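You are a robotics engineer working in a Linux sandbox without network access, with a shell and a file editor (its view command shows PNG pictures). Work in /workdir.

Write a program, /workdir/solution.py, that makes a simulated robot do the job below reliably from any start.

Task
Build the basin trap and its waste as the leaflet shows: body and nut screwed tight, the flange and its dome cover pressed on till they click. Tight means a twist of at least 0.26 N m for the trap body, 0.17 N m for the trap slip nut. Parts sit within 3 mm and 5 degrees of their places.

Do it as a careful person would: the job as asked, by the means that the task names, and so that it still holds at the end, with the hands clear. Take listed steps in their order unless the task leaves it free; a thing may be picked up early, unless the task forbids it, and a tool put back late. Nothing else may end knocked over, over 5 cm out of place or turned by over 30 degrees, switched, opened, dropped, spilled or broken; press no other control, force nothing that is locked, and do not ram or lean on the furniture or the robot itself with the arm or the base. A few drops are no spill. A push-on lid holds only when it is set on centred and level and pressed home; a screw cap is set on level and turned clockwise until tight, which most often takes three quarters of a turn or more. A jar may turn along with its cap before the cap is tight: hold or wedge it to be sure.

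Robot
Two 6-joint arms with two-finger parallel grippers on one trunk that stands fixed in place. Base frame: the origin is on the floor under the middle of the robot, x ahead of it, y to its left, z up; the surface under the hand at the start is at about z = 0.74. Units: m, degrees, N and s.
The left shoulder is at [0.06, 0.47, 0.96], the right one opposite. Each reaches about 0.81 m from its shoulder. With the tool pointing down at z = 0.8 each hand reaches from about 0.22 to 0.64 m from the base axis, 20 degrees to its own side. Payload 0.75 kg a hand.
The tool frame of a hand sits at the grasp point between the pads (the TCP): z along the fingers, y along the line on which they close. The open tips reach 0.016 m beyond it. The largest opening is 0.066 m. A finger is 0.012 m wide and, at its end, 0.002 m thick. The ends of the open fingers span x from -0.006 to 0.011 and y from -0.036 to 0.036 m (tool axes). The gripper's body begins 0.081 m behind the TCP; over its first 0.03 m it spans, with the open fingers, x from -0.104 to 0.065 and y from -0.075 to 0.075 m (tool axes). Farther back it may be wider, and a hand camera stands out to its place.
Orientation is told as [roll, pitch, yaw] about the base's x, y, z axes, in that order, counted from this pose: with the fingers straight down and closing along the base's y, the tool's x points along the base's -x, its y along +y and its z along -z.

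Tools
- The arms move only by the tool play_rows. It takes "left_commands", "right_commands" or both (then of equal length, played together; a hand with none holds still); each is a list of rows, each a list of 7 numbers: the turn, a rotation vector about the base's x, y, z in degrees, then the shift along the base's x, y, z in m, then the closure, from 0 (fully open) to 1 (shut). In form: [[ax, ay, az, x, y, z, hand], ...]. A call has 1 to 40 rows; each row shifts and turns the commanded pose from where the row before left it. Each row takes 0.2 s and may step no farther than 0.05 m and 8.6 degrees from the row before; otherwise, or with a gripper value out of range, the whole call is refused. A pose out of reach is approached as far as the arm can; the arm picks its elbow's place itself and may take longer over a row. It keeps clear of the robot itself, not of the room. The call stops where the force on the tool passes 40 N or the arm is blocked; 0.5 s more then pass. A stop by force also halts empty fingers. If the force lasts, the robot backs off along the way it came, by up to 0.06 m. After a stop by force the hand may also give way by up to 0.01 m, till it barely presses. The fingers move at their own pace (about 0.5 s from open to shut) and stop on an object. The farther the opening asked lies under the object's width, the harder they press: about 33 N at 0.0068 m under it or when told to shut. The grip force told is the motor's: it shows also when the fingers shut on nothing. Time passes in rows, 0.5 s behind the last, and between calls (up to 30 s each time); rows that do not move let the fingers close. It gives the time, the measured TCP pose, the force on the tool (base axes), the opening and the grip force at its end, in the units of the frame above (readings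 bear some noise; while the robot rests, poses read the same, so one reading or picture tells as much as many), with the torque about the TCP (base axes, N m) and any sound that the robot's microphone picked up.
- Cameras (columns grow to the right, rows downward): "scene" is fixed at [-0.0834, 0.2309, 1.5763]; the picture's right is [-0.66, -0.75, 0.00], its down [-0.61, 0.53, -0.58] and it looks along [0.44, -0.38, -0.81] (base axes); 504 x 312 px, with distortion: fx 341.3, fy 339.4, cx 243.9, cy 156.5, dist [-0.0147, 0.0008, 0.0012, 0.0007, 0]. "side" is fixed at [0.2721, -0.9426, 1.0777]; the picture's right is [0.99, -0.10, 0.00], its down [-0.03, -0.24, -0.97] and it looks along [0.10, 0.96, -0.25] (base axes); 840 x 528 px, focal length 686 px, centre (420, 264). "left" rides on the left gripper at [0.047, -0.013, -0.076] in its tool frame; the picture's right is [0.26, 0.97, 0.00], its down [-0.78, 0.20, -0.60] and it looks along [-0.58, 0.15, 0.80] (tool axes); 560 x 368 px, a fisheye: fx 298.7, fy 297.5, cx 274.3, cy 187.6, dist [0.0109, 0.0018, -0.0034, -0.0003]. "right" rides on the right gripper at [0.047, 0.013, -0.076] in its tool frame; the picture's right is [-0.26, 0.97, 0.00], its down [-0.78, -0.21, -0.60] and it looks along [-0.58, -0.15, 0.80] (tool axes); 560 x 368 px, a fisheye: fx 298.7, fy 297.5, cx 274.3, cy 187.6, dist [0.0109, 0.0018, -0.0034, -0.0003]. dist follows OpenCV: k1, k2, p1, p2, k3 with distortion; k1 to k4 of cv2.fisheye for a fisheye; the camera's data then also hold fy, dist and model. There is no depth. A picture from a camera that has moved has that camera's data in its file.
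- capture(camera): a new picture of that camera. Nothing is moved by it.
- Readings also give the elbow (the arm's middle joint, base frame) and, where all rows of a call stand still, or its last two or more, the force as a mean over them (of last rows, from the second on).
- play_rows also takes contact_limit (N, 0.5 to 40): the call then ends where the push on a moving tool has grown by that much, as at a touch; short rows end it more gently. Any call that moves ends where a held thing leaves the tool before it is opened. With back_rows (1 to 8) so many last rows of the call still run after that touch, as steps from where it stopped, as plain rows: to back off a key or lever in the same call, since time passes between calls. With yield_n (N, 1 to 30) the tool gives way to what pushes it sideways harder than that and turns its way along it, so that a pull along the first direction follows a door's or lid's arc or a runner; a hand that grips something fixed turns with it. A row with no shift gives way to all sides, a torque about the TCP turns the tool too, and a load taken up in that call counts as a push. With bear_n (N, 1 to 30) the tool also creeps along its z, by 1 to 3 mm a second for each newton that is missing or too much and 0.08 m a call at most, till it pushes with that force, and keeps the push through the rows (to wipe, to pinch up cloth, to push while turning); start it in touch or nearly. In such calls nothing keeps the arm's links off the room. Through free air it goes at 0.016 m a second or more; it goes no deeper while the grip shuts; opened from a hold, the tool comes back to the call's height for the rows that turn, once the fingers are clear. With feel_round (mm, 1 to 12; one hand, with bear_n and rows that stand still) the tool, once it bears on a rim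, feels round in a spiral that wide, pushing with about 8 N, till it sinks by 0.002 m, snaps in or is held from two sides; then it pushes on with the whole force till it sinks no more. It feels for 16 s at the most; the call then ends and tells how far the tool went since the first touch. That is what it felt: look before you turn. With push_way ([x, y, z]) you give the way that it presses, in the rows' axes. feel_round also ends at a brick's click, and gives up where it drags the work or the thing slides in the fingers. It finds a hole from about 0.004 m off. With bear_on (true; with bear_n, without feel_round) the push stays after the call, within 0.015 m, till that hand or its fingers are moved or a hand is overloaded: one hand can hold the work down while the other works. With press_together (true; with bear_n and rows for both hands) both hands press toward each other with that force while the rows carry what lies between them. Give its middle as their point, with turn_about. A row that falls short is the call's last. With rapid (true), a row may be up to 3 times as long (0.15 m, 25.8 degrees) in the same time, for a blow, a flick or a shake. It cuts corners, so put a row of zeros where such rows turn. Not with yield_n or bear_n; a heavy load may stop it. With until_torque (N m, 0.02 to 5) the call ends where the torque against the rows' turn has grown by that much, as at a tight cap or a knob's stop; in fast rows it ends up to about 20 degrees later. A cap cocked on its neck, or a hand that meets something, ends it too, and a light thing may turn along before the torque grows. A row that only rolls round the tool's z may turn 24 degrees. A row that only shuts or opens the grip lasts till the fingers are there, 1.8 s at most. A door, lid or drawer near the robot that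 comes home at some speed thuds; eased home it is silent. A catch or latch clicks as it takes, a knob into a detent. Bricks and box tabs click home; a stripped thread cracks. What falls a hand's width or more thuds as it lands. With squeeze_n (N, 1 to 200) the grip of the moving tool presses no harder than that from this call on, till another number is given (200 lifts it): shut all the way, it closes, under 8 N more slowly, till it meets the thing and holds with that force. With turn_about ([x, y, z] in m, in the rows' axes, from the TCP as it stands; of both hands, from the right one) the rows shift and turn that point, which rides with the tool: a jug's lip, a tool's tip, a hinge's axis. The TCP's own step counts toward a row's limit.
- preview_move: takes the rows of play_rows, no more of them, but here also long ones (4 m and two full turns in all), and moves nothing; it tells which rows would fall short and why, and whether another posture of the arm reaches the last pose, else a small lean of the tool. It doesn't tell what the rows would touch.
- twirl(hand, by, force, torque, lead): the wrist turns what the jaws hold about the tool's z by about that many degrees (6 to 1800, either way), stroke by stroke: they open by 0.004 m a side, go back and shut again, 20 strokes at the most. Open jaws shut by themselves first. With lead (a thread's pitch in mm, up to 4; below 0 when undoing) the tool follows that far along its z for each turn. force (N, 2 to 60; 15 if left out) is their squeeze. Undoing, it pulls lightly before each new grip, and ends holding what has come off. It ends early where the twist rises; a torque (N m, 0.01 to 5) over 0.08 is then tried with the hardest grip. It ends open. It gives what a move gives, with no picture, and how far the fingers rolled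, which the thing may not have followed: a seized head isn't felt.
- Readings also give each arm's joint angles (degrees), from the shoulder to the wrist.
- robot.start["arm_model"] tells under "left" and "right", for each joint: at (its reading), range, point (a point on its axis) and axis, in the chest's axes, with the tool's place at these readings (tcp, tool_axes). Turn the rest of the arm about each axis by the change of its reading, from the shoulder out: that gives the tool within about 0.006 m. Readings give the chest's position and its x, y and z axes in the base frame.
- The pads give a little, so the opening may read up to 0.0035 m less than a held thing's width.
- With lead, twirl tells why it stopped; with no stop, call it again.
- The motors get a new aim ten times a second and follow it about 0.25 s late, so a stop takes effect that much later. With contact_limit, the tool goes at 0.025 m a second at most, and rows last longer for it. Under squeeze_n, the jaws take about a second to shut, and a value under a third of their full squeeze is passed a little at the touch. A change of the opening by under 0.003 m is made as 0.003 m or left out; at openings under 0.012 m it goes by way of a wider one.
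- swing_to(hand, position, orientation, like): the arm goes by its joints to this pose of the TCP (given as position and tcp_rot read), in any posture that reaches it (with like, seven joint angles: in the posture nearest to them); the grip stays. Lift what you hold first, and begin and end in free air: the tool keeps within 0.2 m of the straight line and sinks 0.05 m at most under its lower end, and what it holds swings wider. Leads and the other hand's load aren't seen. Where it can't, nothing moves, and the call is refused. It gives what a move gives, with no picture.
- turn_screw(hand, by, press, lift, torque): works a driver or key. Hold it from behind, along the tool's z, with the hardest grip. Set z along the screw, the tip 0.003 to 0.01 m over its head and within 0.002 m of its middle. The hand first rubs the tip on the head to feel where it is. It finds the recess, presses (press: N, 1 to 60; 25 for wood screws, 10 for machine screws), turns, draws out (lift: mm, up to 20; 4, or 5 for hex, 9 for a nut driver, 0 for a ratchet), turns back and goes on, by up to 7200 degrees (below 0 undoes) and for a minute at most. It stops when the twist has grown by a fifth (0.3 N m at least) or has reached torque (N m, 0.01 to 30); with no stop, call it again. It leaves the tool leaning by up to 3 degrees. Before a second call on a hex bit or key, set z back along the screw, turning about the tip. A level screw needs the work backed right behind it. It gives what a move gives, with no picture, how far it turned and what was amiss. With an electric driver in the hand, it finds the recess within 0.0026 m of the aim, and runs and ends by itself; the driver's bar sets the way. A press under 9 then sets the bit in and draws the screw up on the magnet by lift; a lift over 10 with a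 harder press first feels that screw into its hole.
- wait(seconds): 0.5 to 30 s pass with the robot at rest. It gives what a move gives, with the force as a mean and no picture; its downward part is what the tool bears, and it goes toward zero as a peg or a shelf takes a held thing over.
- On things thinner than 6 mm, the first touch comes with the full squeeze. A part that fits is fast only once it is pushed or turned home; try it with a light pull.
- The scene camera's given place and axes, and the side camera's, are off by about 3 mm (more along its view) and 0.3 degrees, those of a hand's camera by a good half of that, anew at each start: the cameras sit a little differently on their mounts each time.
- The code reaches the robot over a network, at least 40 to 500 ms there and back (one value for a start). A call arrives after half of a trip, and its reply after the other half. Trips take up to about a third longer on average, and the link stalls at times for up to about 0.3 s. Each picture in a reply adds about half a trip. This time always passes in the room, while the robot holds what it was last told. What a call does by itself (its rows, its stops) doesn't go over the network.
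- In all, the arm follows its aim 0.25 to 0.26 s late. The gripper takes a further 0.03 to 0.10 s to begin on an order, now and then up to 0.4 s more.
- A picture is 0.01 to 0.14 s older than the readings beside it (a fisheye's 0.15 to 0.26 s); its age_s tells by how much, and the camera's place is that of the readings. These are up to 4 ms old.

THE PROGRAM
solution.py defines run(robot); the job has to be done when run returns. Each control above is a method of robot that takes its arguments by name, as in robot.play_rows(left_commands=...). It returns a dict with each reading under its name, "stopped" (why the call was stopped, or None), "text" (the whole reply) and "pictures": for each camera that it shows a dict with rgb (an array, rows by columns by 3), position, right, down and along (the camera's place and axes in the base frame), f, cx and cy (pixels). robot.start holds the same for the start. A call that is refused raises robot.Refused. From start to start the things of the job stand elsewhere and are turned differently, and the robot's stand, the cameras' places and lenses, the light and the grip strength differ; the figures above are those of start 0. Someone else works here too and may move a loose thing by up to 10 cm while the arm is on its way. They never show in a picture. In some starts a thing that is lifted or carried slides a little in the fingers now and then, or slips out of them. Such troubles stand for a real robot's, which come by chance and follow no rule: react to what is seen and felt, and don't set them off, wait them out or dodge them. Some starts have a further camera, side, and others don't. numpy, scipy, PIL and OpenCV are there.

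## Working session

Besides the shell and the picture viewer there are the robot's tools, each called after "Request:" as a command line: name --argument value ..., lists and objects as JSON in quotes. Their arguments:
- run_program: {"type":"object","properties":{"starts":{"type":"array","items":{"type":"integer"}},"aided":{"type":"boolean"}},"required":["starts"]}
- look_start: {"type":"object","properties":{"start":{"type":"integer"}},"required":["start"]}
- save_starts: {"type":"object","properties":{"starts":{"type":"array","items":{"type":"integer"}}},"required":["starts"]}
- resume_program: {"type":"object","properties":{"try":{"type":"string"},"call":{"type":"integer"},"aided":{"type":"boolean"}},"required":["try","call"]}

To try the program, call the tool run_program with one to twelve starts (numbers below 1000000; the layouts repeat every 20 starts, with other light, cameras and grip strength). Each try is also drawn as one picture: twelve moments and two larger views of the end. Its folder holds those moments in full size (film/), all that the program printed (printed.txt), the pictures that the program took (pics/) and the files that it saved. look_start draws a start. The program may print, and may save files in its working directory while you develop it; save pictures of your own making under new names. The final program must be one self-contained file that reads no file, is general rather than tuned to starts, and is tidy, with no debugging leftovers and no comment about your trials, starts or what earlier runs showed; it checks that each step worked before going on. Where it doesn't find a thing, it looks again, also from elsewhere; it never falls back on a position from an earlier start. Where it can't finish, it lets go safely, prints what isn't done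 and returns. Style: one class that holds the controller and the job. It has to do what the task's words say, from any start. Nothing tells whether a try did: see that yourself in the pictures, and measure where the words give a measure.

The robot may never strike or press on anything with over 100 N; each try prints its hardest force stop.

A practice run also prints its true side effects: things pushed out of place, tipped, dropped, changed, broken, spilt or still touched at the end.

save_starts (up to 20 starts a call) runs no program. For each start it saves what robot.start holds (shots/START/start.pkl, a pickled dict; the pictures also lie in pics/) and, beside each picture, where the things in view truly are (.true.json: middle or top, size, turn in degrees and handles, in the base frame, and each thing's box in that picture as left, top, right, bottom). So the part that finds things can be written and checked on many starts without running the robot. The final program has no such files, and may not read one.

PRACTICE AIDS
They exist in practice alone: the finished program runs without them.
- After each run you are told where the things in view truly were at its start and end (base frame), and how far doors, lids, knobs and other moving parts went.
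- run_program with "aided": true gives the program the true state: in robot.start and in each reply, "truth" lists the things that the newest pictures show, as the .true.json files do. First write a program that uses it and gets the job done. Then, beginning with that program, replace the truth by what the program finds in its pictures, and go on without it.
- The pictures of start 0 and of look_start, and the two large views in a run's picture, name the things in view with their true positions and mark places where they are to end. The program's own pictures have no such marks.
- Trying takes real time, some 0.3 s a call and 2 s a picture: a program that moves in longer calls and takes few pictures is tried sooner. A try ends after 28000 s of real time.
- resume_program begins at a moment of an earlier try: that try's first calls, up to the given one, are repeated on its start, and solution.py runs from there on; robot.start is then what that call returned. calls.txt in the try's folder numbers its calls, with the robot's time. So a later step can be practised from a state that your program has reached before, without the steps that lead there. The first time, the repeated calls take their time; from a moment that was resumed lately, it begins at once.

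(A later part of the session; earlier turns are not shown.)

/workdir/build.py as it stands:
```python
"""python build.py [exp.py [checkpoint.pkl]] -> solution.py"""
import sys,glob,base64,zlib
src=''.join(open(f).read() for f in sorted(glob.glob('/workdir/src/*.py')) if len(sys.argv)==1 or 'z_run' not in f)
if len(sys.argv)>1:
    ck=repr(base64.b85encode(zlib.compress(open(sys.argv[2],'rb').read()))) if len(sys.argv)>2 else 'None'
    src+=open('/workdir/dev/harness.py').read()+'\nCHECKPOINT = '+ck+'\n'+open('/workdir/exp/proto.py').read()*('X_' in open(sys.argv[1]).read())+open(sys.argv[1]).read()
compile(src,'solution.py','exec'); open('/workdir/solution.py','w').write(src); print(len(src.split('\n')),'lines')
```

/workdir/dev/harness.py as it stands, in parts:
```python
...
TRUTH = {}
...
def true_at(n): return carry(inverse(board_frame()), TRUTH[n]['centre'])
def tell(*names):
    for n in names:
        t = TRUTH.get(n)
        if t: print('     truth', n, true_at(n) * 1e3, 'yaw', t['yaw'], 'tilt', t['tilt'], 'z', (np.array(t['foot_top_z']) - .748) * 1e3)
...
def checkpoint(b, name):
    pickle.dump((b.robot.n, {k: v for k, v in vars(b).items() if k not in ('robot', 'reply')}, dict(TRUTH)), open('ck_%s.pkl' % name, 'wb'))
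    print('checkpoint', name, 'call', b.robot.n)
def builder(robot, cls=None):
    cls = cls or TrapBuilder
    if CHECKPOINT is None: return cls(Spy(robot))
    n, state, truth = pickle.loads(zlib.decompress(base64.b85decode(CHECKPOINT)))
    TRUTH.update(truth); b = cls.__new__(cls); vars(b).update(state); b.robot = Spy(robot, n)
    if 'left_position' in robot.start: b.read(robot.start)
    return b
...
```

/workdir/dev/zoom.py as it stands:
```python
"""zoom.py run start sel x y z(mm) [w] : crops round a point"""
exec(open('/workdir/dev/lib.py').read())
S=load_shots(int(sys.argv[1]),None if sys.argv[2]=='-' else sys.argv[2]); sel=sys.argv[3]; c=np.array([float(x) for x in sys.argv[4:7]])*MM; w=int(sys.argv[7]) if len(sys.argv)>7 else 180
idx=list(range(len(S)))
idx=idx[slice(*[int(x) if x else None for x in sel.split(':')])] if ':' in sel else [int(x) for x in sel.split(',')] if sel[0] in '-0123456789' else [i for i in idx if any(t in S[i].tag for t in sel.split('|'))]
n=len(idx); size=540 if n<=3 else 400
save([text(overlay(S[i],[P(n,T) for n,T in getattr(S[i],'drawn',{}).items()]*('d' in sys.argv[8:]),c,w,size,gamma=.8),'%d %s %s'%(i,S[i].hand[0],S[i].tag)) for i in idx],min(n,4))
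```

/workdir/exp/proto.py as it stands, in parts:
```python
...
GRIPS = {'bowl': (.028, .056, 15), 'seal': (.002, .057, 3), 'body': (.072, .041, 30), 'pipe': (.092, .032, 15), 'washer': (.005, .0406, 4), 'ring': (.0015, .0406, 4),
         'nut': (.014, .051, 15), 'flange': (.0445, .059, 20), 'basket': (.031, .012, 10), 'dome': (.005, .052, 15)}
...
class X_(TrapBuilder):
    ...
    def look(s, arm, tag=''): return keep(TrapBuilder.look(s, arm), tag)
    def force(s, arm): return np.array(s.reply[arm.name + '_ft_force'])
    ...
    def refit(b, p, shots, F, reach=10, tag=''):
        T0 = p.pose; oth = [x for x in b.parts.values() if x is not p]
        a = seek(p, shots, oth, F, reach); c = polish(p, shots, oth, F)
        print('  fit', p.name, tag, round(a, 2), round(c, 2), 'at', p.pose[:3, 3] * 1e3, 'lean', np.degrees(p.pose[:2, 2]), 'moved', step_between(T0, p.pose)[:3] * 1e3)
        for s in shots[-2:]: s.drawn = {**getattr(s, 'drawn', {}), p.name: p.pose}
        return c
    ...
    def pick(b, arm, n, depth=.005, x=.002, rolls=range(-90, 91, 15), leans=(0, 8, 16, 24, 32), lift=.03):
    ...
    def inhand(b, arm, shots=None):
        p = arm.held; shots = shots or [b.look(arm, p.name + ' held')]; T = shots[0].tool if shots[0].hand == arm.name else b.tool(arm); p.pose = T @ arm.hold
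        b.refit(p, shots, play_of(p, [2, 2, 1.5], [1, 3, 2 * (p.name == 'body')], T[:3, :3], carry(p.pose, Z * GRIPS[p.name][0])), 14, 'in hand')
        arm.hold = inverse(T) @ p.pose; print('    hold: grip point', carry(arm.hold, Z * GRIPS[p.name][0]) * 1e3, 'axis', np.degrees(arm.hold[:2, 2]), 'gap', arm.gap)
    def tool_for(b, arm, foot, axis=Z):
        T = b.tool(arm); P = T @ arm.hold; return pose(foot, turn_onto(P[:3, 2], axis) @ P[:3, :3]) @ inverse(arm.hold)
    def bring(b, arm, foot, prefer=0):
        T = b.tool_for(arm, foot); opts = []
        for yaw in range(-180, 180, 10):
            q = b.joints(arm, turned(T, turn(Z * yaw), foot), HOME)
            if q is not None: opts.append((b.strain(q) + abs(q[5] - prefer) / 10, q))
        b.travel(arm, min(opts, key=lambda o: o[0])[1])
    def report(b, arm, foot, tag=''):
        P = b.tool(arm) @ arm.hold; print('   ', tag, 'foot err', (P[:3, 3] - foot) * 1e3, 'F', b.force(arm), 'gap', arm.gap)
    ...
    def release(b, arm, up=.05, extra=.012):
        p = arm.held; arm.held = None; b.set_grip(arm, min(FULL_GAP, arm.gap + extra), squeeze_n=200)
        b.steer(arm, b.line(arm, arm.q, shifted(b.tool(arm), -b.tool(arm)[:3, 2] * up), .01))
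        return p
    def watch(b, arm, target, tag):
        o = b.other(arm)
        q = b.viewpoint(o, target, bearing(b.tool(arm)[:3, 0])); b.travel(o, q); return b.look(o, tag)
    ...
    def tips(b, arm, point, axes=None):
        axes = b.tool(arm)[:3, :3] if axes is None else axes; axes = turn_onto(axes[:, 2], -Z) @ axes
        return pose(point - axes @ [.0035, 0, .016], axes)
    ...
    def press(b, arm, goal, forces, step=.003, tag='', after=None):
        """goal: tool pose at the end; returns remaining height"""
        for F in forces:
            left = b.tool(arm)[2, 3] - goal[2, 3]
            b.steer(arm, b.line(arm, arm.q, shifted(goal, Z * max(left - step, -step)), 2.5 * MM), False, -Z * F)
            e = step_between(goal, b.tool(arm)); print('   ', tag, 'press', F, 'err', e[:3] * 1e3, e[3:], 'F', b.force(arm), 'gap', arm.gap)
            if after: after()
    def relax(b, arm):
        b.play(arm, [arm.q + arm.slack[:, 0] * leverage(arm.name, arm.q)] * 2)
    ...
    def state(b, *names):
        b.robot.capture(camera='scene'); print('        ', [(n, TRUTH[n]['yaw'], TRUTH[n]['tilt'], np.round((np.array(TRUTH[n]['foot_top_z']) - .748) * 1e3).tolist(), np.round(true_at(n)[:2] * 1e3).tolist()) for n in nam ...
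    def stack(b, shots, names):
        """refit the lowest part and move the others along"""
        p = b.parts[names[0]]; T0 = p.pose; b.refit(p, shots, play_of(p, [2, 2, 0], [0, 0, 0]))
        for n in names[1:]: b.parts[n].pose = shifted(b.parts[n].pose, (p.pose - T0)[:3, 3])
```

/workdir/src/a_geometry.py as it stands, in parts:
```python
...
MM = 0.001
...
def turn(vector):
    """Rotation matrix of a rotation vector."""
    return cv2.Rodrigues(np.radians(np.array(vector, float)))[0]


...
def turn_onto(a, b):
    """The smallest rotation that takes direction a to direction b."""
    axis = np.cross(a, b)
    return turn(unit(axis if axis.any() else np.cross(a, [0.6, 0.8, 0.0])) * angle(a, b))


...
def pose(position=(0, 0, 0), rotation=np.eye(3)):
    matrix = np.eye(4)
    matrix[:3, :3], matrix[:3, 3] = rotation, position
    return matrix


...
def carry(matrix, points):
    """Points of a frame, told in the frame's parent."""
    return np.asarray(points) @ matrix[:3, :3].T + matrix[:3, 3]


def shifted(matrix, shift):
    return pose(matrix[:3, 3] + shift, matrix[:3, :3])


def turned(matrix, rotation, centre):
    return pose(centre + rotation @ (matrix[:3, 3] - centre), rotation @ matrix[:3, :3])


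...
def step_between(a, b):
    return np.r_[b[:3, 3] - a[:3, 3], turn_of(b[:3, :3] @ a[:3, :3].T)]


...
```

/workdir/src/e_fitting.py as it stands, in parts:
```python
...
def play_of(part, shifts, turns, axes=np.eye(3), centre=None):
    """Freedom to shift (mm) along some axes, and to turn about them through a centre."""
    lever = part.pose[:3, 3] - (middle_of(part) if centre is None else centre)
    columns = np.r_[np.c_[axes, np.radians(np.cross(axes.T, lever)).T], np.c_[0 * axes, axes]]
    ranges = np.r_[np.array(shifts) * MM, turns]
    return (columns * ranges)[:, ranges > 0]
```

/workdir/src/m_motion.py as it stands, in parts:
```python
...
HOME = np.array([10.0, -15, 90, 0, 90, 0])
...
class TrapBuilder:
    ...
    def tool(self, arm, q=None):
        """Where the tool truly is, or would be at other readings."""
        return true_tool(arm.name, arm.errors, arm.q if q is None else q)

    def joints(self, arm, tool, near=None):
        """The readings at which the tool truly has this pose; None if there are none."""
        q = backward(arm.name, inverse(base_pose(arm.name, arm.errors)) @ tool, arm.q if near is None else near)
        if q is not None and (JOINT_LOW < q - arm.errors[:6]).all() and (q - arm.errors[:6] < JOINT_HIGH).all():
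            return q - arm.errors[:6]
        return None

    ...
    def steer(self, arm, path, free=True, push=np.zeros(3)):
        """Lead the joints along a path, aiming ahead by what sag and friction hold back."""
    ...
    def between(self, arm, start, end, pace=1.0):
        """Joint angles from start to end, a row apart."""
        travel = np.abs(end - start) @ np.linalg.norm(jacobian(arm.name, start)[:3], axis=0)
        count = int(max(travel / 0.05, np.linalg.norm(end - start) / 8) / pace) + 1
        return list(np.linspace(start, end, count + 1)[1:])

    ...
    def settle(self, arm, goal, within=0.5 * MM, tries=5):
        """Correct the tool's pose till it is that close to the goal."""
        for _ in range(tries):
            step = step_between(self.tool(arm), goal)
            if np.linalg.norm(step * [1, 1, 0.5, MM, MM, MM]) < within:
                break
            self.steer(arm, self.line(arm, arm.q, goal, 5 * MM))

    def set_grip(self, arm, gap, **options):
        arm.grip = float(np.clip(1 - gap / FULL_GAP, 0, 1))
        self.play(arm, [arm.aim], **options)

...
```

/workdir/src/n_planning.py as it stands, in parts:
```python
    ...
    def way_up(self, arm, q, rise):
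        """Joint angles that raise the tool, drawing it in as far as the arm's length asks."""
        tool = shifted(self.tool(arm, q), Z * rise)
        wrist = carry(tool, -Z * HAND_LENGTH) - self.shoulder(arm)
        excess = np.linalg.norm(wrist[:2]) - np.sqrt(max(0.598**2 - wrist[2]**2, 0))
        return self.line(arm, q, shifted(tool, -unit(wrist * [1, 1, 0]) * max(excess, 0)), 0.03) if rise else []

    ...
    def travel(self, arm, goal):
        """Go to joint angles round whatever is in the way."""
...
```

Request:
resume_program --try "022_start0" --call 534 --aided true

```text
start 0: the program ran to its end; ended at 919 s after 73 calls; force stops 0; side effects: bt nut is still touched; picture: runs/023_start0/film.png
truly, at the start (base frame, m): trap bowl middle [0.298, -0.126, 0.773], turned -74.0 degrees; large trap seal middle [0.319, 0.054, 0.757], turned -91.0 degrees; trap inlet pipe middle [0.5, -0.082, 0.8], turned 155.0 degrees; trap cone washer middle [0.386, 0.153, 0.758], turned -91.0 degrees; trap slip ring middle [0.306, 0.155, 0.756], turned -91.0 degrees; hair catcher basket middle [0.533, 0.115, 0.767], turned -171.0 degrees; trap body middle [0.484, -0.222, 0.789], turned -91.0 degrees; trap slip nut middle [0.294, -0.03, 0.76], turned -161.0 degrees; basin waste flange middle [0.452, -0.327, 0.771], turned -118.0 degrees; waste dome cover middle [0.359, -0.381, 0.747], turned -157.0 degrees; teal work board middle [0.392, -0.072, 0.753], turned -91.0 degrees; basin trap leaflet middle [0.686, -0.196, 0.873], turned -87.0 degrees
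truly, at the end (base frame, m): trap bowl middle [0.361, -0.007, 0.773], turned 170.0 degrees; large trap seal middle [0.361, -0.008, 0.786], turned 150.0 degrees; trap inlet pipe middle [0.361, -0.007, 0.866], turned 72.0 degrees; trap cone washer middle [0.361, -0.007, 0.873], turned 171.0 degrees; trap slip ring middle [0.361, -0.007, 0.878], turned 157.0 degrees; hair catcher basket middle [0.533, 0.115, 0.767], turned -171.0 degrees; trap body middle [0.37, -0.017, 0.829], turned -48.0 degrees; trap slip nut middle [0.361, -0.007, 0.879], turned 41.0 degrees; basin waste flange middle [0.452, -0.327, 0.771], turned -118.0 degrees; waste dome cover middle [0.359, -0.381, 0.747], turned -157.0 degrees; teal work board middle [0.392, -0.072, 0.753], turned -91.0 degrees; basin trap leaflet middle [0.686, -0.196, 0.873], turned -87.0 degrees
'nut', -21.0, 3, [125.0, 152.0], [-38.0, 67.0]), ('pipe', 164.0, 2, [66.0, 172.0], [-37.0, 67.0])]
     press 6 err [-1.14 -1.65 19.19] [-0.55  0.34 -0.05] F [-1.5 -1.7  0.7] gap 0.0486
         [('nut', -19.0, 3, [120.0, 148.0], [-39.0, 65.0]), ('pipe', 162.0, 3, [66.0, 173.0], [-39.0, 65.0])]
     press 9 err [-0.07  0.11 18.12] [ 0.18 -0.05 -0.12] F [-1.5 -1.3 10.5] gap 0.0486
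         [('nut', -19.0, 4, [120.0, 148.0], [-38.0, 66.0]), ('pipe', 162.0, 4, [66.0, 173.0], [-38.0, 66.0])]
checkpoint nuton call 586
    turn 30 q5 -117.9 lag 0.24 tz 0.03 moved [-0.39  0.2  -0.09] F [-1.1 -2.   6.9]
         [('nut', -49.0, 3, [120.0, 148.0], [-38.0, 68.0]), ('bowl', -113.0, 3, [-1.0, 54.0], [-45.0, 67.0])]
    turn 60 q5 -87.5 lag -0.16 tz 0.01 moved [-0.86 -0.83 -0.34] F [-3.5 -6.7  4.2]
         [('nut', -79.0, 3, [120.0, 148.0], [-39.0, 68.0]), ('bowl', -119.0, 3, [-1.0, 53.0], [-45.0, 69.0])]
    turn 90 q5 -57.6 lag -0.06 tz 0.0 moved [-1.29 -0.06 -0.74] F [-1.4 -1.4  7.4]
         [('nut', -109.0, 3, [120.0, 147.0], [-38.0, 70.0]), ('bowl', -130.0, 3, [0.0, 53.0], [-43.0, 73.0])]
    turn 120 q5 -27.8 lag 0.15 tz 0.06 moved [-2.39  0.12 -0.72] F [-1.7 -2.5  5.1]
         [('nut', -138.0, 3, [120.0, 147.0], [-38.0, 70.0]), ('bowl', -140.0, 3, [-1.0, 53.0], [-40.0, 75.0])]
    turn 150 q5 2.2 lag 0.17 tz 0.02 moved [-2.01  0.64 -0.94] F [3.1 4.3 9. ]
         [('nut', -169.0, 3, [120.0, 147.0], [-36.0, 70.0]), ('bowl', -151.0, 3, [-1.0, 53.0], [-36.0, 75.0])]
    turn 180 q5 32.0 lag 0.35 tz 0.03 moved [-0.01 -0.43 -1.33] F [0.9 0.9 6.5]
         [('nut', 161.0, 2, [120.0, 146.0], [-34.0, 68.0]), ('bowl', -166.0, 2, [-1.0, 52.0], [-31.0, 72.0])]
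    turn 210 q5 62.2 lag 0.15 tz 0.04 moved [-0.04  0.47 -1.66] F [-1.  -1.2  7.4]
         [('nut', 131.0, 2, [119.0, 146.0], [-33.0, 68.0]), ('bowl', -175.0, 2, [0.0, 52.0], [-30.0, 68.0])]
    turn 240 q5 92.1 lag 0.30 tz 0.03 moved [ 1.55  0.4  -2.28] F [ 4.9  5.6 13.7]
         [('nut', 101.0, 1, [119.0, 145.0], [-32.0, 66.0]), ('bowl', 176.0, 1, [0.0, 51.0], [-30.0, 65.0])]
    turn 270 q5 121.7 lag 0.70 tz 0.01 moved [ 2.66 -0.25 -2.8 ] F [ 5.2  4.4 12.6]
         [('nut', 71.0, 1, [119.0, 144.0], [-32.0, 65.0]), ('bowl', 172.0, 1, [0.0, 51.0], [-31.0, 64.0])]
    turn 300 q5 152.3 lag 0.06 tz 0.01 moved [ 3.58 -0.52 -3.41] F [ 5.5  5.4 12.9]
         [('nut', 41.0, 0, [119.0, 143.0], [-32.0, 64.0]), ('bowl', 170.0, 0, [0.0, 50.0], [-32.0, 64.0])]
checkpoint nutturned call 607
cpu 2.0 calls 118 pictures 29
```

```bash
cd /workdir && cat runs/023_start0/printed.txt | cut -c1-150 | head -38
```

```text
0.01454095726804043 0.01454095726804043
pick nut roll 0 lean 0 clear 10.4
  fit nut  0.35 0.92 at [ -98.44 -169.55    0.45] lean [-0.17 -0.02] moved [ 0.08 -0.    0.  ]
  at grasp [0.61 1.22 0.77]
  gap 0.0486 force 12.3
  fit nut in hand 0.34 0.78 at [ -99.5  -171.     30.27] lean [0.59 0.25] moved [ 0.15 -0.38  0.15]
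    hold: grip point [-0.59 -0.08 11.16] axis [-0.6  -0.15] gap 0.0486
     truth nut [-100.05 -169.77   42.  ] yaw 179.0 tilt 0 z [30. 54.]
  fit nut in hand 0.31 0.76 at [-35.62  67.17 191.47] lean [-0.5  -1.01] moved [-0.36 -0.08 -0.25]
    hold: grip point [-0.86 -0.16 11.41] axis [-0.23 -0.14] gap 0.0486
  fit pipe  0.27 0.68 at [-36.41  67.39  66.33] lean [0. 0.] moved [-0.03 -1.43  0.32]
         [('nut', -21.0, 1, [190.0, 215.0], [-36.0, 67.0]), ('pipe', 168.0, 0, [66.0, 171.0], [-36.0, 68.0])]
     foot err [ -0.27  -0.1  -16.54] F [2.5 3.2 0.7] gap 0.0486
checkpoint nutover call 561
     press 0 err [-0.43 -0.13 48.35] [ 0.18 -0.06  0.01] F [2.8 3.6 1.9] gap 0.0486
         [('nut', -21.0, 5, [146.0, 176.0], [-37.0, 67.0]), ('pipe', 168.0, 0, [66.0, 171.0], [-36.0, 68.0])]
     press 0 err [ 0.16  0.39 47.62] [ 0.37 -0.2   0.01] F [1.3 1.  1.4] gap 0.0486
         [('nut', -21.0, 8, [144.0, 177.0], [-36.0, 68.0]), ('pipe', 168.0, 0, [66.0, 171.0], [-36.0, 68.0])]
     press 0 err [ 0.28 -0.2  47.04] [ 0.26 -0.23 -0.07] F [-0.2 -1.4  3.9] gap 0.0486
         [('nut', -21.0, 10, [142.0, 178.0], [-36.0, 68.0]), ('pipe', 168.0, 0, [66.0, 171.0], [-36.0, 68.0])]
     press 0 err [ 0.83  1.5  46.79] [ 0.7  -0.38 -0.06] F [1.6 3.6 4.7] gap 0.0486
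         [('nut', -21.0, 10, [142.0, 178.0], [-35.0, 69.0]), ('pipe', 168.0, 1, [66.0, 171.0], [-36.0, 69.0])]
     press 0 err [-0.61 -0.51 41.17] [-0.13  0.12 -0.08] F [-0.7 -0.6 -1.3] gap 0.0486
         [('nut', -21.0, 11, [135.0, 173.0], [-37.0, 67.0]), ('pipe', 166.0, 2, [66.0, 172.0], [-37.0, 67.0])]
     press 0 err [-0.5  -0.19 35.39] [-0.29  0.19 -0.08] F [-0.9 -1.5 -1.1] gap 0.0486
         [('nut', -21.0, 11, [130.0, 167.0], [-37.0, 67.0]), ('pipe', 165.0, 2, [66.0, 172.0], [-37.0, 67.0])]
     press 0 err [-0.78 -0.16 33.64] [ 0.17 -0.03 -0.06] F [-2.1 -4.1 -1. ] gap 0.0486
         [('nut', -21.0, 9, [130.0, 164.0], [-37.0, 67.0]), ('pipe', 165.0, 2, [66.0, 172.0], [-37.0, 67.0])]
     press 0 err [-0.11  0.74 33.71] [ 0.37 -0.19 -0.06] F [1.3 2.7 3.3] gap 0.0486
         [('nut', -21.0, 8, [130.0, 164.0], [-36.0, 68.0]), ('pipe', 165.0, 1, [66.0, 172.0], [-36.0, 68.0])]
     press 0 err [-0.49  0.34 31.42] [ 0.25 -0.15 -0.06] F [0.7 0.8 1. ] gap 0.0486
         [('nut', -21.0, 4, [130.0, 160.0], [-37.0, 68.0]), ('pipe', 165.0, 2, [66.0, 172.0], [-37.0, 68.0])]
     press 3 err [-1.16 -0.65 24.57] [-0.23  0.31 -0.05] F [-2.  -4.  -1.3] gap 0.0486
         [('nut', -21.0, 3, [125.0, 152.0], [-38.0, 67.0]), ('pipe', 164.0, 2, [66.0, 172.0], [-37.0, 67.0])]
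     press 6 err [-1.14 -1.65 19.19] [-0.55  0.34 -0.05] F [-1.5 -1.7  0.7] gap 0.0486
         [('nut', -19.0, 3, [120.0, 148.0], [-39.0, 65.0]), ('pipe', 162.0, 3, [66.0, 173.0], [-39.0, 65.0])]
     press 9 err [-0.07  0.11 18.12] [ 0.18 -0.05 -0.12] F [-1.5 -1.3 10.5] gap 0.0486
         [('nut', -19.0, 4, [120.0, 148.0], [-38.0, 66.0]), ('pipe', 162.0, 4, [66.0, 173.0], [-38.0, 66.0])]
```

```bash
cd /workdir && cat >> exp/proto.py <<'E'
    def stroke(b, arm, axis, F, total=300, step=60, after=None):
        """turn about the vertical through axis, pressing"""
        T0 = b.tool(arm); T0 = turned(T0, turn_onto(T0[:3, 2], -Z), carry(T0, Z * .016))
        for a in np.arange(step, total + 1, step):
            z = b.tool(arm)[2, 3] - T0[2, 3]; path = []
            for u in np.arange(a - step + 7.5, a + 1, 7.5):
                path.append(b.joints(arm, shifted(turned(T0, turn(-Z * u), axis), Z * (z - .003 * (u - a + step) / 360)), path[-1] if path else None))
            b.steer(arm, path, False, -Z * F)
            e = step_between(turned(T0, turn(-Z * a), axis), b.tool(arm))
            print('    turn', a, 'q5 %.1f lag %.2f' % (arm.q[5], arm.aim[5] - arm.q[5]), 'tz', b.reply[arm.name + '_torque'][2], 'err', e[:3] * 1e3, 'F', b.force(arm))
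            if after: after()
E
cat > exp/e6.py <<'E'
def experiment(robot):
    b=builder(robot,X_); L,R=b.arms; pipe=b.parts['pipe']; nut=b.parts['nut']
    for F in (15,20,30):
        b.relax(R); R.held=None; b.set_grip(R,.062,squeeze_n=200); z=(TRUTH['nut']['foot_top_z'][0]-.748)
        d=np.array([*true_at('pipe')[:2],0])-pipe.pose[:3,3]*[1,1,0]
        for n in ('pipe','washer','ring','bowl','seal','body'): b.parts[n].pose=shifted(b.parts[n].pose,d)
        b.parts['body'].pose[:3,:3]=turn(Z*(TRUTH['body']['yaw']+1)); nut.pose=pose(pipe.pose[:3,3]*[1,1,0]+Z*z)
        q=R.q.copy(); q[5]=-150; b.steer(R,b.between(R,R.q,q)); s=[b.look(L,'between'),b.look(R,'between')]; b.refit(nut,s,play_of(nut,[2,2,1],[0,0,0])); b.state('nut')
        T=b.tool(R); T=pose(nut.pose[:3,3]+Z*(.008+.016),turn_onto(T[:3,2],-Z)@T[:3,:3]); b.settle(R,T,.5*MM); b.set_grip(R,0); print('gap',R.gap,b.reply['right_grasp_force'])
        b.stroke(R,nut.pose[:3,3],F,after=lambda:b.state('nut','bowl'))
    b.look(L,'nut turned'); checkpoint(b,'turned')
E
python build.py exp/e6.py runs/023_start0/ck_nutturned.pkl
```

```text
1025 lines
```

Request:
resume_program --try "023_start0" --call 607 --aided true

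```text
start 0: the program ran to its end; ended at 1041 s after 70 calls; force stops 0; side effects: bt nut is still touched; picture: runs/024_start0/film.png
truly, at the start (base frame, m): trap bowl middle [0.298, -0.126, 0.773], turned -74.0 degrees; large trap seal middle [0.319, 0.054, 0.757], turned -91.0 degrees; trap inlet pipe middle [0.5, -0.082, 0.8], turned 155.0 degrees; trap cone washer middle [0.386, 0.153, 0.758], turned -91.0 degrees; trap slip ring middle [0.306, 0.155, 0.756], turned -91.0 degrees; hair catcher basket middle [0.533, 0.115, 0.767], turned -171.0 degrees; trap body middle [0.484, -0.222, 0.789], turned -91.0 degrees; trap slip nut middle [0.294, -0.03, 0.76], turned -161.0 degrees; basin waste flange middle [0.452, -0.327, 0.771], turned -118.0 degrees; waste dome cover middle [0.359, -0.381, 0.747], turned -157.0 degrees; teal work board middle [0.392, -0.072, 0.753], turned -91.0 degrees; basin trap leaflet middle [0.686, -0.196, 0.873], turned -87.0 degrees
truly, at the end (base frame, m): trap bowl middle [0.356, -0.012, 0.773], turned 145.0 degrees; large trap seal middle [0.356, -0.012, 0.786], turned 125.0 degrees; trap inlet pipe middle [0.356, -0.012, 0.866], turned 44.0 degrees; trap cone washer middle [0.356, -0.012, 0.873], turned 141.0 degrees; trap slip ring middle [0.356, -0.012, 0.878], turned 128.0 degrees; hair catcher basket middle [0.533, 0.115, 0.767], turned -171.0 degrees; trap body middle [0.359, -0.024, 0.829], turned -76.0 degrees; trap slip nut middle [0.356, -0.012, 0.872], turned -137.0 degrees; basin waste flange middle [0.451, -0.327, 0.771], turned -118.0 degrees; waste dome cover middle [0.359, -0.381, 0.747], turned -157.0 degrees; teal work board middle [0.392, -0.072, 0.753], turned -91.0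 degrees; basin trap leaflet middle [0.686, -0.196, 0.873], turned -87.0 degrees
 0, [0.0, 50.0], [-33.0, 62.0])]
    turn 300 q5 149.6 lag 0.32 tz 0.0 err [ 0.66 -0.19 -3.02] F [ 4.2  4.9 16.7]
         [('nut', 101.0, 0, [117.0, 141.0], [-33.0, 63.0]), ('bowl', 159.0, 0, [0.0, 50.0], [-33.0, 62.0])]
  fit nut  0.24 0.67 at [-34.7   62.29 116.75] lean [0. 0.] moved [ 0.39 -0.11 -0.25]
         [('nut', 101.0, 0, [117.0, 141.0], [-34.0, 62.0])]
gap 0.0483 33.1
    turn 60 q5 -90.0 lag 0.08 tz 0.04 err [-0.33 -0.32 -0.98] F [-2.8 -5.1  8.9]
         [('nut', 42.0, 0, [116.0, 140.0], [-35.0, 62.0]), ('bowl', 158.0, 0, [0.0, 50.0], [-35.0, 62.0])]
    turn 120 q5 -30.0 lag 0.03 tz 0.04 err [-0.57 -1.27 -1.62] F [-3.  -5.4 10.3]
         [('nut', -18.0, 0, [116.0, 140.0], [-35.0, 61.0]), ('bowl', 157.0, 0, [0.0, 50.0], [-35.0, 61.0])]
    turn 180 q5 29.8 lag 0.30 tz 0.02 err [-1.2  -1.05 -2.11] F [ 0.7  1.  14.2]
         [('nut', -78.0, 0, [115.0, 140.0], [-36.0, 61.0]), ('bowl', 156.0, 0, [0.0, 50.0], [-36.0, 60.0])]
    turn 240 q5 90.0 lag 0.13 tz 0.01 err [-0.37 -0.96 -2.85] F [ 1.   1.1 15. ]
         [('nut', -139.0, 1, [115.0, 139.0], [-36.0, 61.0]), ('bowl', 154.0, 0, [0.0, 50.0], [-36.0, 60.0])]
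    turn 300 q5 150.2 lag -0.01 tz 0.0 err [-0.39 -1.11 -3.36] F [-2.3 -3.2 12. ]
         [('nut', 161.0, 1, [114.0, 139.0], [-36.0, 61.0]), ('bowl', 153.0, 1, [0.0, 50.0], [-36.0, 60.0])]
  fit nut  0.24 0.67 at [-36.31  60.16 114.45] lean [0. 0.] moved [-0.25 -0.22  0.45]
         [('nut', 161.0, 0, [114.0, 138.0], [-36.0, 60.0])]
gap 0.0483 32.9
    turn 60 q5 -89.4 lag -0.17 tz -0.03 err [ 0.02 -0.03 -1.19] F [ 4.2  5.5 26.6]
         [('nut', 102.0, 0, [114.0, 138.0], [-36.0, 60.0]), ('bowl', 152.0, 0, [0.0, 50.0], [-36.0, 60.0])]
    turn 120 q5 -29.7 lag 0.03 tz 0.01 err [-0.22 -0.67 -1.67] F [-2.1 -3.6 19.4]
         [('nut', 42.0, 0, [113.0, 137.0], [-37.0, 59.0]), ('bowl', 152.0, 0, [0.0, 50.0], [-36.0, 60.0])]
    turn 180 q5 30.2 lag 0.06 tz 0.02 err [-0.04 -0.67 -2.89] F [-0.7 -2.  23. ]
         [('nut', -18.0, 0, [113.0, 137.0], [-37.0, 59.0]), ('bowl', 151.0, 0, [0.0, 50.0], [-37.0, 59.0])]
    turn 240 q5 90.3 lag -0.08 tz 0.04 err [-0.07 -0.74 -3.12] F [ 3.4  3.4 26.3]
         [('nut', -78.0, 0, [112.0, 136.0], [-37.0, 59.0]), ('bowl', 150.0, 0, [0.0, 50.0], [-37.0, 59.0])]
    turn 300 q5 149.2 lag 1.13 tz 0.17 err [-0.41 -0.8  -4.22] F [ 3.2  2.9 26.6]
         [('nut', -137.0, 0, [112.0, 136.0], [-37.0, 59.0]), ('bowl', 145.0, 0, [0.0, 50.0], [-37.0, 59.0])]
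checkpoint turned call 677
cpu 1.3 calls 113 pictures 25
```

```bash
cd /workdir && cat runs/024_start0/printed.txt | cut -c1-130 | head -24
```

```text
  fit nut  0.24 0.7 at [-32.28  63.66 119.29] lean [0. 0.] moved [-0.17  0.21  0.29]
         [('nut', 41.0, 0, [119.0, 143.0], [-32.0, 64.0])]
gap 0.0483 32.8
    turn 60 q5 -90.1 lag -0.04 tz 0.03 err [-0.49  0.21 -0.58] F [ 0.7  4.  12.3]
         [('nut', -19.0, 1, [118.0, 143.0], [-33.0, 65.0]), ('bowl', 168.0, 1, [0.0, 51.0], [-34.0, 64.0])]
    turn 120 q5 -29.9 lag -0.35 tz 0.03 err [-1.69  0.23 -1.25] F [-3.  -6.2  8.8]
         [('nut', -79.0, 1, [118.0, 143.0], [-33.0, 64.0]), ('bowl', 166.0, 1, [0.0, 50.0], [-34.0, 64.0])]
    turn 180 q5 29.8 lag -0.13 tz 0.02 err [-2.26  1.37 -1.98] F [ 0.1  1.9 12.7]
         [('nut', -139.0, 0, [118.0, 142.0], [-33.0, 64.0]), ('bowl', 165.0, 0, [0.0, 50.0], [-33.0, 64.0])]
    turn 240 q5 89.6 lag 0.20 tz 0.06 err [-0.66  0.62 -2.49] F [ 3.7  4.2 15.7]
         [('nut', 161.0, 0, [117.0, 141.0], [-33.0, 63.0]), ('bowl', 160.0, 0, [0.0, 50.0], [-33.0, 62.0])]
    turn 300 q5 149.6 lag 0.32 tz 0.0 err [ 0.66 -0.19 -3.02] F [ 4.2  4.9 16.7]
         [('nut', 101.0, 0, [117.0, 141.0], [-33.0, 63.0]), ('bowl', 159.0, 0, [0.0, 50.0], [-33.0, 62.0])]
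  fit nut  0.24 0.67 at [-34.7   62.29 116.75] lean [0. 0.] moved [ 0.39 -0.11 -0.25]
         [('nut', 101.0, 0, [117.0, 141.0], [-34.0, 62.0])]
gap 0.0483 33.1
    turn 60 q5 -90.0 lag 0.08 tz 0.04 err [-0.33 -0.32 -0.98] F [-2.8 -5.1  8.9]
         [('nut', 42.0, 0, [116.0, 140.0], [-35.0, 62.0]), ('bowl', 158.0, 0, [0.0, 50.0], [-35.0, 62.0])]
    turn 120 q5 -30.0 lag 0.03 tz 0.04 err [-0.57 -1.27 -1.62] F [-3.  -5.4 10.3]
         [('nut', -18.0, 0, [116.0, 140.0], [-35.0, 61.0]), ('bowl', 157.0, 0, [0.0, 50.0], [-35.0, 61.0])]
    turn 180 q5 29.8 lag 0.30 tz 0.02 err [-1.2  -1.05 -2.11] F [ 0.7  1.  14.2]
         [('nut', -78.0, 0, [115.0, 140.0], [-36.0, 61.0]), ('bowl', 156.0, 0, [0.0, 50.0], [-36.0, 60.0])]
    turn 240 q5 90.0 lag 0.13 tz 0.01 err [-0.37 -0.96 -2.85] F [ 1.   1.1 15. ]
         [('nut', -139.0, 1, [115.0, 139.0], [-36.0, 61.0]), ('bowl', 154.0, 0, [0.0, 50.0], [-36.0, 60.0])]
```

```bash
cd /workdir && cat >> exp/proto.py <<'E'
    def sync(b, names):
        b.robot.capture(camera='scene'); c = np.array([*true_at('pipe')[:2], 0])
        for n in names: b.parts[n].pose = pose(c + Z * SEAT[n], turn(Z * (TRUTH[n]['yaw'] + 1) * (n == 'body')))
SEAT = dict(bowl=0, seal=.036, body=.040, pipe=.066, washer=.122, ring=.129, nut=.112)
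E
cat > exp/e6.py <<'E'
def experiment(robot):
    b=builder(robot,X_); L,R=b.arms; pipe=b.parts['pipe']; nut=b.parts['nut']; fl=b.parts['flange']
    b.relax(R); R.held=None; b.set_grip(R,.062,squeeze_n=200); b.sync(SEAT)
    q=R.q.copy(); q[5]=-30; b.steer(R,b.between(R,R.q,q)); s=[b.look(L,'between'),b.look(R,'between')]; b.refit(nut,s,play_of(nut,[2,2,1],[0,0,0])); b.state('nut')
    T=b.tool(R); T=pose(nut.pose[:3,3]+Z*(.012+.016),turn_onto(T[:3,2],-Z)@T[:3,:3]); b.settle(R,T,.5*MM); b.set_grip(R,0); print('gap',R.gap,b.reply['right_grasp_force'])
    b.stroke(R,nut.pose[:3,3],32,total=60,step=15,after=lambda:b.state('nut','body','bowl')); b.relax(R); b.set_grip(R,.062); b.steer(R,b.way_up(R,R.q,.07)); b.sync(SEAT)
    b.stack([b.look(L,'nut tight'),b.look(R,'nut tight')],['pipe','bowl','seal','body','washer','ring','nut']); checkpoint(b,'nut')
    GRIPS['flange']=(.0445,.059,200)
    b.pick(R,'flange',depth=.005,x=.003,lift=.03); tell('flange'); top=carry(pipe.pose,Z*.105)
    b.bring(R,top+Z*.012); s=b.look(R,'flange over'); o=b.watch(R,top,'flange side'); b.inhand(R,[s,o]); b.refit(pipe,[o],play_of(pipe,[2,2,1],[0,0,0])); top=carry(pipe.pose,Z*.105); b.state('flange','pipe')
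    b.settle(R,b.tool_for(R,top+Z*.005),.7*MM); b.settle(R,b.tool_for(R,top+Z*.003),.4*MM); b.report(R,top); b.look(L,'flange side'); checkpoint(b,'flangeover')
    b.press(R,b.tool_for(R,top-Z*.030),[0,0,0,0,3,6,9],step=.003,after=lambda:b.state('flange','pipe')); b.look(L,'flange on'); checkpoint(b,'flangeon')
E
python build.py exp/e6.py runs/024_start0/ck_turned.pkl
```

```text
1030 lines
```

Request:
resume_program --try "024_start0" --call 677 --aided true

```text
start 0: the program ran to its end; ended at 1147 s after 69 calls; force stops 0; side effects: bt waste is still touched; picture: runs/025_start0/film.png
truly, at the start (base frame, m): trap bowl middle [0.298, -0.126, 0.773], turned -74.0 degrees; large trap seal middle [0.319, 0.054, 0.757], turned -91.0 degrees; trap inlet pipe middle [0.5, -0.082, 0.8], turned 155.0 degrees; trap cone washer middle [0.386, 0.153, 0.758], turned -91.0 degrees; trap slip ring middle [0.306, 0.155, 0.756], turned -91.0 degrees; hair catcher basket middle [0.533, 0.115, 0.767], turned -171.0 degrees; trap body middle [0.484, -0.222, 0.789], turned -91.0 degrees; trap slip nut middle [0.294, -0.03, 0.76], turned -161.0 degrees; basin waste flange middle [0.452, -0.327, 0.771], turned -118.0 degrees; waste dome cover middle [0.359, -0.381, 0.747], turned -157.0 degrees; teal work board middle [0.392, -0.072, 0.753], turned -91.0 degrees; basin trap leaflet middle [0.686, -0.196, 0.873], turned -87.0 degrees
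truly, at the end (base frame, m): trap bowl middle [0.355, -0.014, 0.773], turned 87.0 degrees; large trap seal middle [0.355, -0.014, 0.786], turned 66.0 degrees; trap inlet pipe middle [0.356, -0.014, 0.866], turned -16.0 degrees; hair catcher basket middle [0.533, 0.115, 0.767], turned -171.0 degrees; trap body middle [0.346, -0.023, 0.829], turned -135.0 degrees; trap slip nut middle [0.355, -0.014, 0.872], turned 164.0 degrees; basin waste flange middle [0.356, -0.014, 0.927], turned -77.0 degrees; waste dome cover middle [0.359, -0.381, 0.747], turned -157.0 degrees; teal work board middle [0.392, -0.072, 0.753], turned -91.0 degrees; basin trap leaflet middle [0.686, -0.196, 0.873], turned -87.0 degrees
87.0, 0, [0.0, 50.0], [-37.0, 57.0])]
  fit pipe  0.2 0.7 at [-38.21  57.12  66.  ] lean [0. 0.] moved [-0.21 -0.23  0.  ]
checkpoint nut call 704
pick flange roll 0 lean 0 clear 39.5
  fit flange  0.2 0.62 at [  66.18 -254.01    0.  ] lean [0. 0.] moved [ 0.95 -0.22  0.  ]
  at grasp [ 0.28 -0.56 -0.19]
  gap 0.0563 force 32.9
  fit flange in hand 0.2 0.61 at [  64.07 -252.86   29.53] lean [ 0.77 -1.03] moved [-0.95  1.18 -0.7 ]
    hold: grip point [ 3.48 -0.07 12.08] axis [-0.44 -0.9 ] gap 0.0563
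     truth flange [  62.44 -253.95   53.  ] yaw -118.0 tilt 0 z [30. 76.]
  fit flange in hand 0.22 0.63 at [-40.66  58.3  185.64] lean [-0.16 -0.1 ] moved [0.23 0.09 0.01]
    hold: grip point [ 3.24 -0.15 12.08] axis [-0.51 -0.79] gap 0.0563
  fit pipe  0.24 0.83 at [-36.82  56.76  65.91] lean [0. 0.] moved [ 1.4  -0.36 -0.09]
         [('flange', -78.0, 1, [185.0, 233.0], [-42.0, 57.0]), ('pipe', -14.0, 0, [66.0, 171.0], [-38.0, 57.0])]
     foot err [-0.43  0.35  5.01] F [-3.3 -6.1 -3. ] gap 0.0563
checkpoint flangeover call 731
     press 0 err [-0.11 -0.34 30.25] [-0.12 -0.05 -0.  ] F [-2.3 -2.3 -2. ] gap 0.0563
         [('flange', -78.0, 1, [171.0, 218.0], [-38.0, 55.0]), ('pipe', -16.0, 0, [66.0, 171.0], [-38.0, 58.0])]
     press 0 err [-0.09  0.3  25.35] [-0.02  0.01  0.01] F [-1.  -3.9 -2.3] gap 0.0563
         [('flange', -78.0, 1, [166.0, 214.0], [-38.0, 56.0]), ('pipe', -16.0, 1, [66.0, 171.0], [-37.0, 57.0])]
     press 0 err [-0.19  0.82 20.24] [0.05 0.09 0.04] F [ 0.1 -1.  -2. ] gap 0.0563
         [('flange', -78.0, 1, [161.0, 208.0], [-38.0, 57.0]), ('pipe', -16.0, 0, [66.0, 171.0], [-37.0, 58.0])]
     press 0 err [-0.08  1.35 15.14] [ 0.16  0.11 -0.16] F [-0.9  0.4 -1.1] gap 0.0563
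         [('flange', -78.0, 1, [156.0, 203.0], [-38.0, 57.0]), ('pipe', -16.0, 0, [66.0, 171.0], [-37.0, 57.0])]
     press 3 err [-0.16  0.96 15.13] [ 0.26 -0.16 -0.15] F [-4.4 -7.4 -2.7] gap 0.0563
         [('flange', -78.0, 1, [156.0, 204.0], [-38.0, 56.0]), ('pipe', -16.0, 1, [66.0, 171.0], [-37.0, 57.0])]
     press 6 err [ 0.02  1.66 14.61] [ 0.42 -0.15 -0.15] F [-0.3 -0.2  4.3] gap 0.0563
         [('flange', -78.0, 1, [156.0, 203.0], [-38.0, 57.0]), ('pipe', -16.0, 0, [66.0, 171.0], [-37.0, 57.0])]
     press 9 err [ 0.53  1.48 14.4 ] [ 0.5  -0.17 -0.14] F [-0.3  0.   6.2] gap 0.0563
         [('flange', -77.0, 0, [156.0, 202.0], [-37.0, 57.0]), ('pipe', -16.0, 0, [66.0, 171.0], [-37.0, 57.0])]
checkpoint flangeon call 746
cpu 2.0 calls 114 pictures 25
```

```bash
cd /workdir && cat runs/025_start0/printed.txt | cut -c1-170 | head -26; python dev/zoom.py 25 0 "tight|flange" -37 59 175 240 d
```

```text
  fit nut  0.24 0.63 at [-37.23  59.19 112.08] lean [0. 0.] moved [-0.19 -0.17  0.08]
         [('nut', -136.0, 0, [112.0, 136.0], [-37.0, 59.0])]
gap 0.0483 32.7
    turn 15 q5 -15.1 lag 0.46 tz 0.2 err [-0.94 -0.9  -0.86] F [-1.9 -2.5 18.7]
         [('nut', -151.0, 0, [112.0, 136.0], [-37.0, 58.0]), ('body', -90.0, 0, [40.0, 122.0], [-37.0, 45.0]), ('bowl', 131.0, 0, [0.0, 50.0], [-37.0, 58.0])]
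    turn 30 q5 -0.5 lag 0.82 tz 0.28 err [-0.11 -0.03 -0.77] F [ 1.8  3.8 25.2]
         [('nut', -165.0, 0, [112.0, 136.0], [-37.0, 58.0]), ('body', -105.0, 0, [40.0, 122.0], [-40.0, 46.0]), ('bowl', 117.0, 0, [0.0, 50.0], [-36.0, 59.0])]
    turn 45 q5 14.8 lag 0.52 tz 0.23 err [ 0.77 -1.31 -1.16] F [ 1.5  1.8 24. ]
         [('nut', 179.0, 0, [112.0, 136.0], [-36.0, 57.0]), ('body', -120.0, 0, [40.0, 122.0], [-42.0, 46.0]), ('bowl', 101.0, 0, [0.0, 50.0], [-35.0, 57.0])]
    turn 60 q5 29.5 lag 0.83 tz 0.24 err [-0.77 -1.   -0.86] F [-3.2 -2.7 21. ]
         [('nut', 165.0, 0, [112.0, 136.0], [-37.0, 57.0]), ('body', -135.0, 0, [40.0, 122.0], [-47.0, 48.0]), ('bowl', 87.0, 0, [0.0, 50.0], [-37.0, 57.0])]
  fit pipe  0.2 0.7 at [-38.21  57.12  66.  ] lean [0. 0.] moved [-0.21 -0.23  0.  ]
checkpoint nut call 704
pick flange roll 0 lean 0 clear 39.5
  fit flange  0.2 0.62 at [  66.18 -254.01    0.  ] lean [0. 0.] moved [ 0.95 -0.22  0.  ]
  at grasp [ 0.28 -0.56 -0.19]
  gap 0.0563 force 32.9
  fit flange in hand 0.2 0.61 at [  64.07 -252.86   29.53] lean [ 0.77 -1.03] moved [-0.95  1.18 -0.7 ]
    hold: grip point [ 3.48 -0.07 12.08] axis [-0.44 -0.9 ] gap 0.0563
     truth flange [  62.44 -253.95   53.  ] yaw -118.0 tilt 0 z [30. 76.]
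  fit flange in hand 0.22 0.63 at [-40.66  58.3  185.64] lean [-0.16 -0.1 ] moved [0.23 0.09 0.01]
    hold: grip point [ 3.24 -0.15 12.08] axis [-0.51 -0.79] gap 0.0563
  fit pipe  0.24 0.83 at [-36.82  56.76  65.91] lean [0. 0.] moved [ 1.4  -0.36 -0.09]
         [('flange', -78.0, 1, [185.0, 233.0], [-42.0, 57.0]), ('pipe', -14.0, 0, [66.0, 171.0], [-38.0, 57.0])]
     foot err [-0.43  0.35  5.01] F [-3.3 -6.1 -3. ] gap 0.0563
checkpoint flangeover call 731
```

View /workdir/v/a.png

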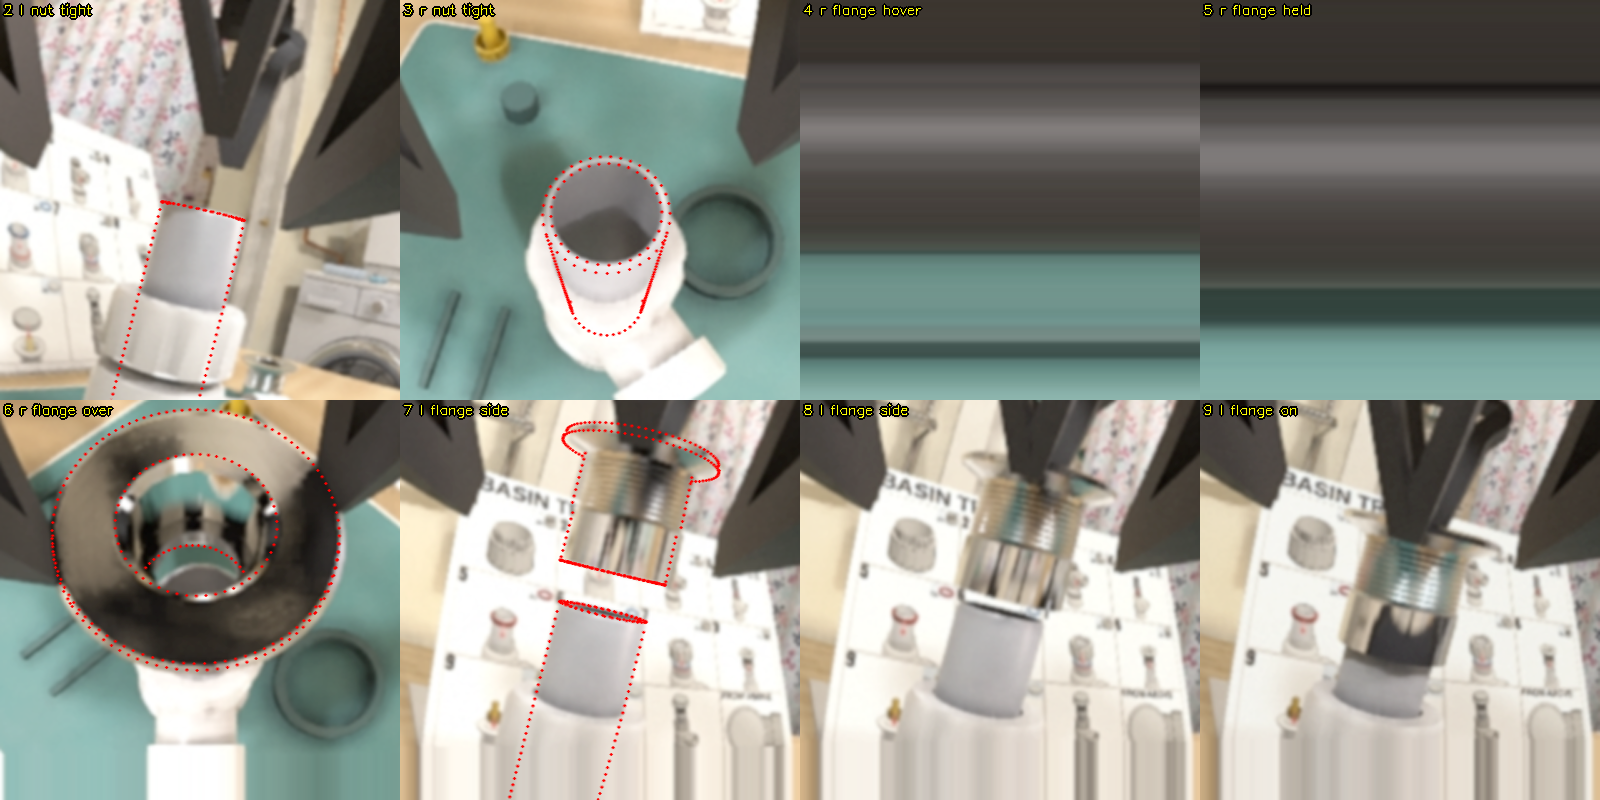

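```bash
cd /workdir && cat > exp/e6.py <<'E'
def experiment(robot):
    b=builder(robot,X_); L,R=b.arms; pipe=b.parts['pipe']; fl=b.parts['flange']
    b.relax(R); b.release(R,up=.012); b.state('flange','pipe'); b.sync(SEAT); fl.pose=shifted(pipe.pose,Z*.09); b.set_grip(R,.044)
    b.refit(fl,[b.look(R,'flange loose')],play_of(fl,[2,2,1],[0,0,0])); top=carry(fl.pose,Z*.046)
    b.settle(R,b.tips(R,top+Z*.004),.5*MM)
    for F in [0,4,8,12,16,20,24,28,32]:
        b.press(R,b.tips(R,top-Z*.008),[F],step=.003,after=lambda:b.state('flange','pipe'))
        if F==0: print([k for k in b.reply])
        if 'click' in b.reply['text']: print(b.reply['text'][:300],b.reply.get('sound'),b.reply.get('sounds')); break
    b.relax(R); b.steer(R,b.way_up(R,R.q,.04)); b.set_grip(R,.066); b.state('flange','pipe'); b.sync(SEAT); fl.pose=pose(pipe.pose[:3,3]*[1,1,0]+Z*(TRUTH['flange']['foot_top_z'][0]-.748))
    b.refit(fl,[b.look(R,'flange home'),b.look(L,'flange home')],play_of(fl,[2,2,1],[0,0,0])); b.travel(R,HOME); b.travel(L,HOME); checkpoint(b,'flange')
    GRIPS['basket']=(.031,.012,20)
    b.pick(L,'basket',depth=.003,x=.003,lift=.03); tell('basket'); top=carry(fl.pose,Z*.046)
    b.bring(L,top+Z*.012); s=b.look(L,'basket over'); o=b.watch(L,top,'basket side'); b.inhand(L,[s,o]); b.refit(fl,[s,o],play_of(fl,[2,2,1],[0,0,0])); top=carry(fl.pose,Z*.046); b.state('basket','flange')
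    b.settle(L,b.tool_for(L,top+Z*.003),.4*MM); b.report(L,top); checkpoint(b,'basketover')
    b.press(L,b.tool_for(L,top-Z*.04),[0,0,0,0,0,0,0,3],step=.004,after=lambda:b.state('basket','flange')); b.look(R,'basket in'); b.release(L,up=.04,extra=.006); b.look(R,'basket in'); b.look(L,'basket in'); b.state('basket','flange'); checkpoint(b,'basket')
E
python build.py exp/e6.py runs/025_start0/ck_flangeon.pkl
```

```text
1034 lines
```

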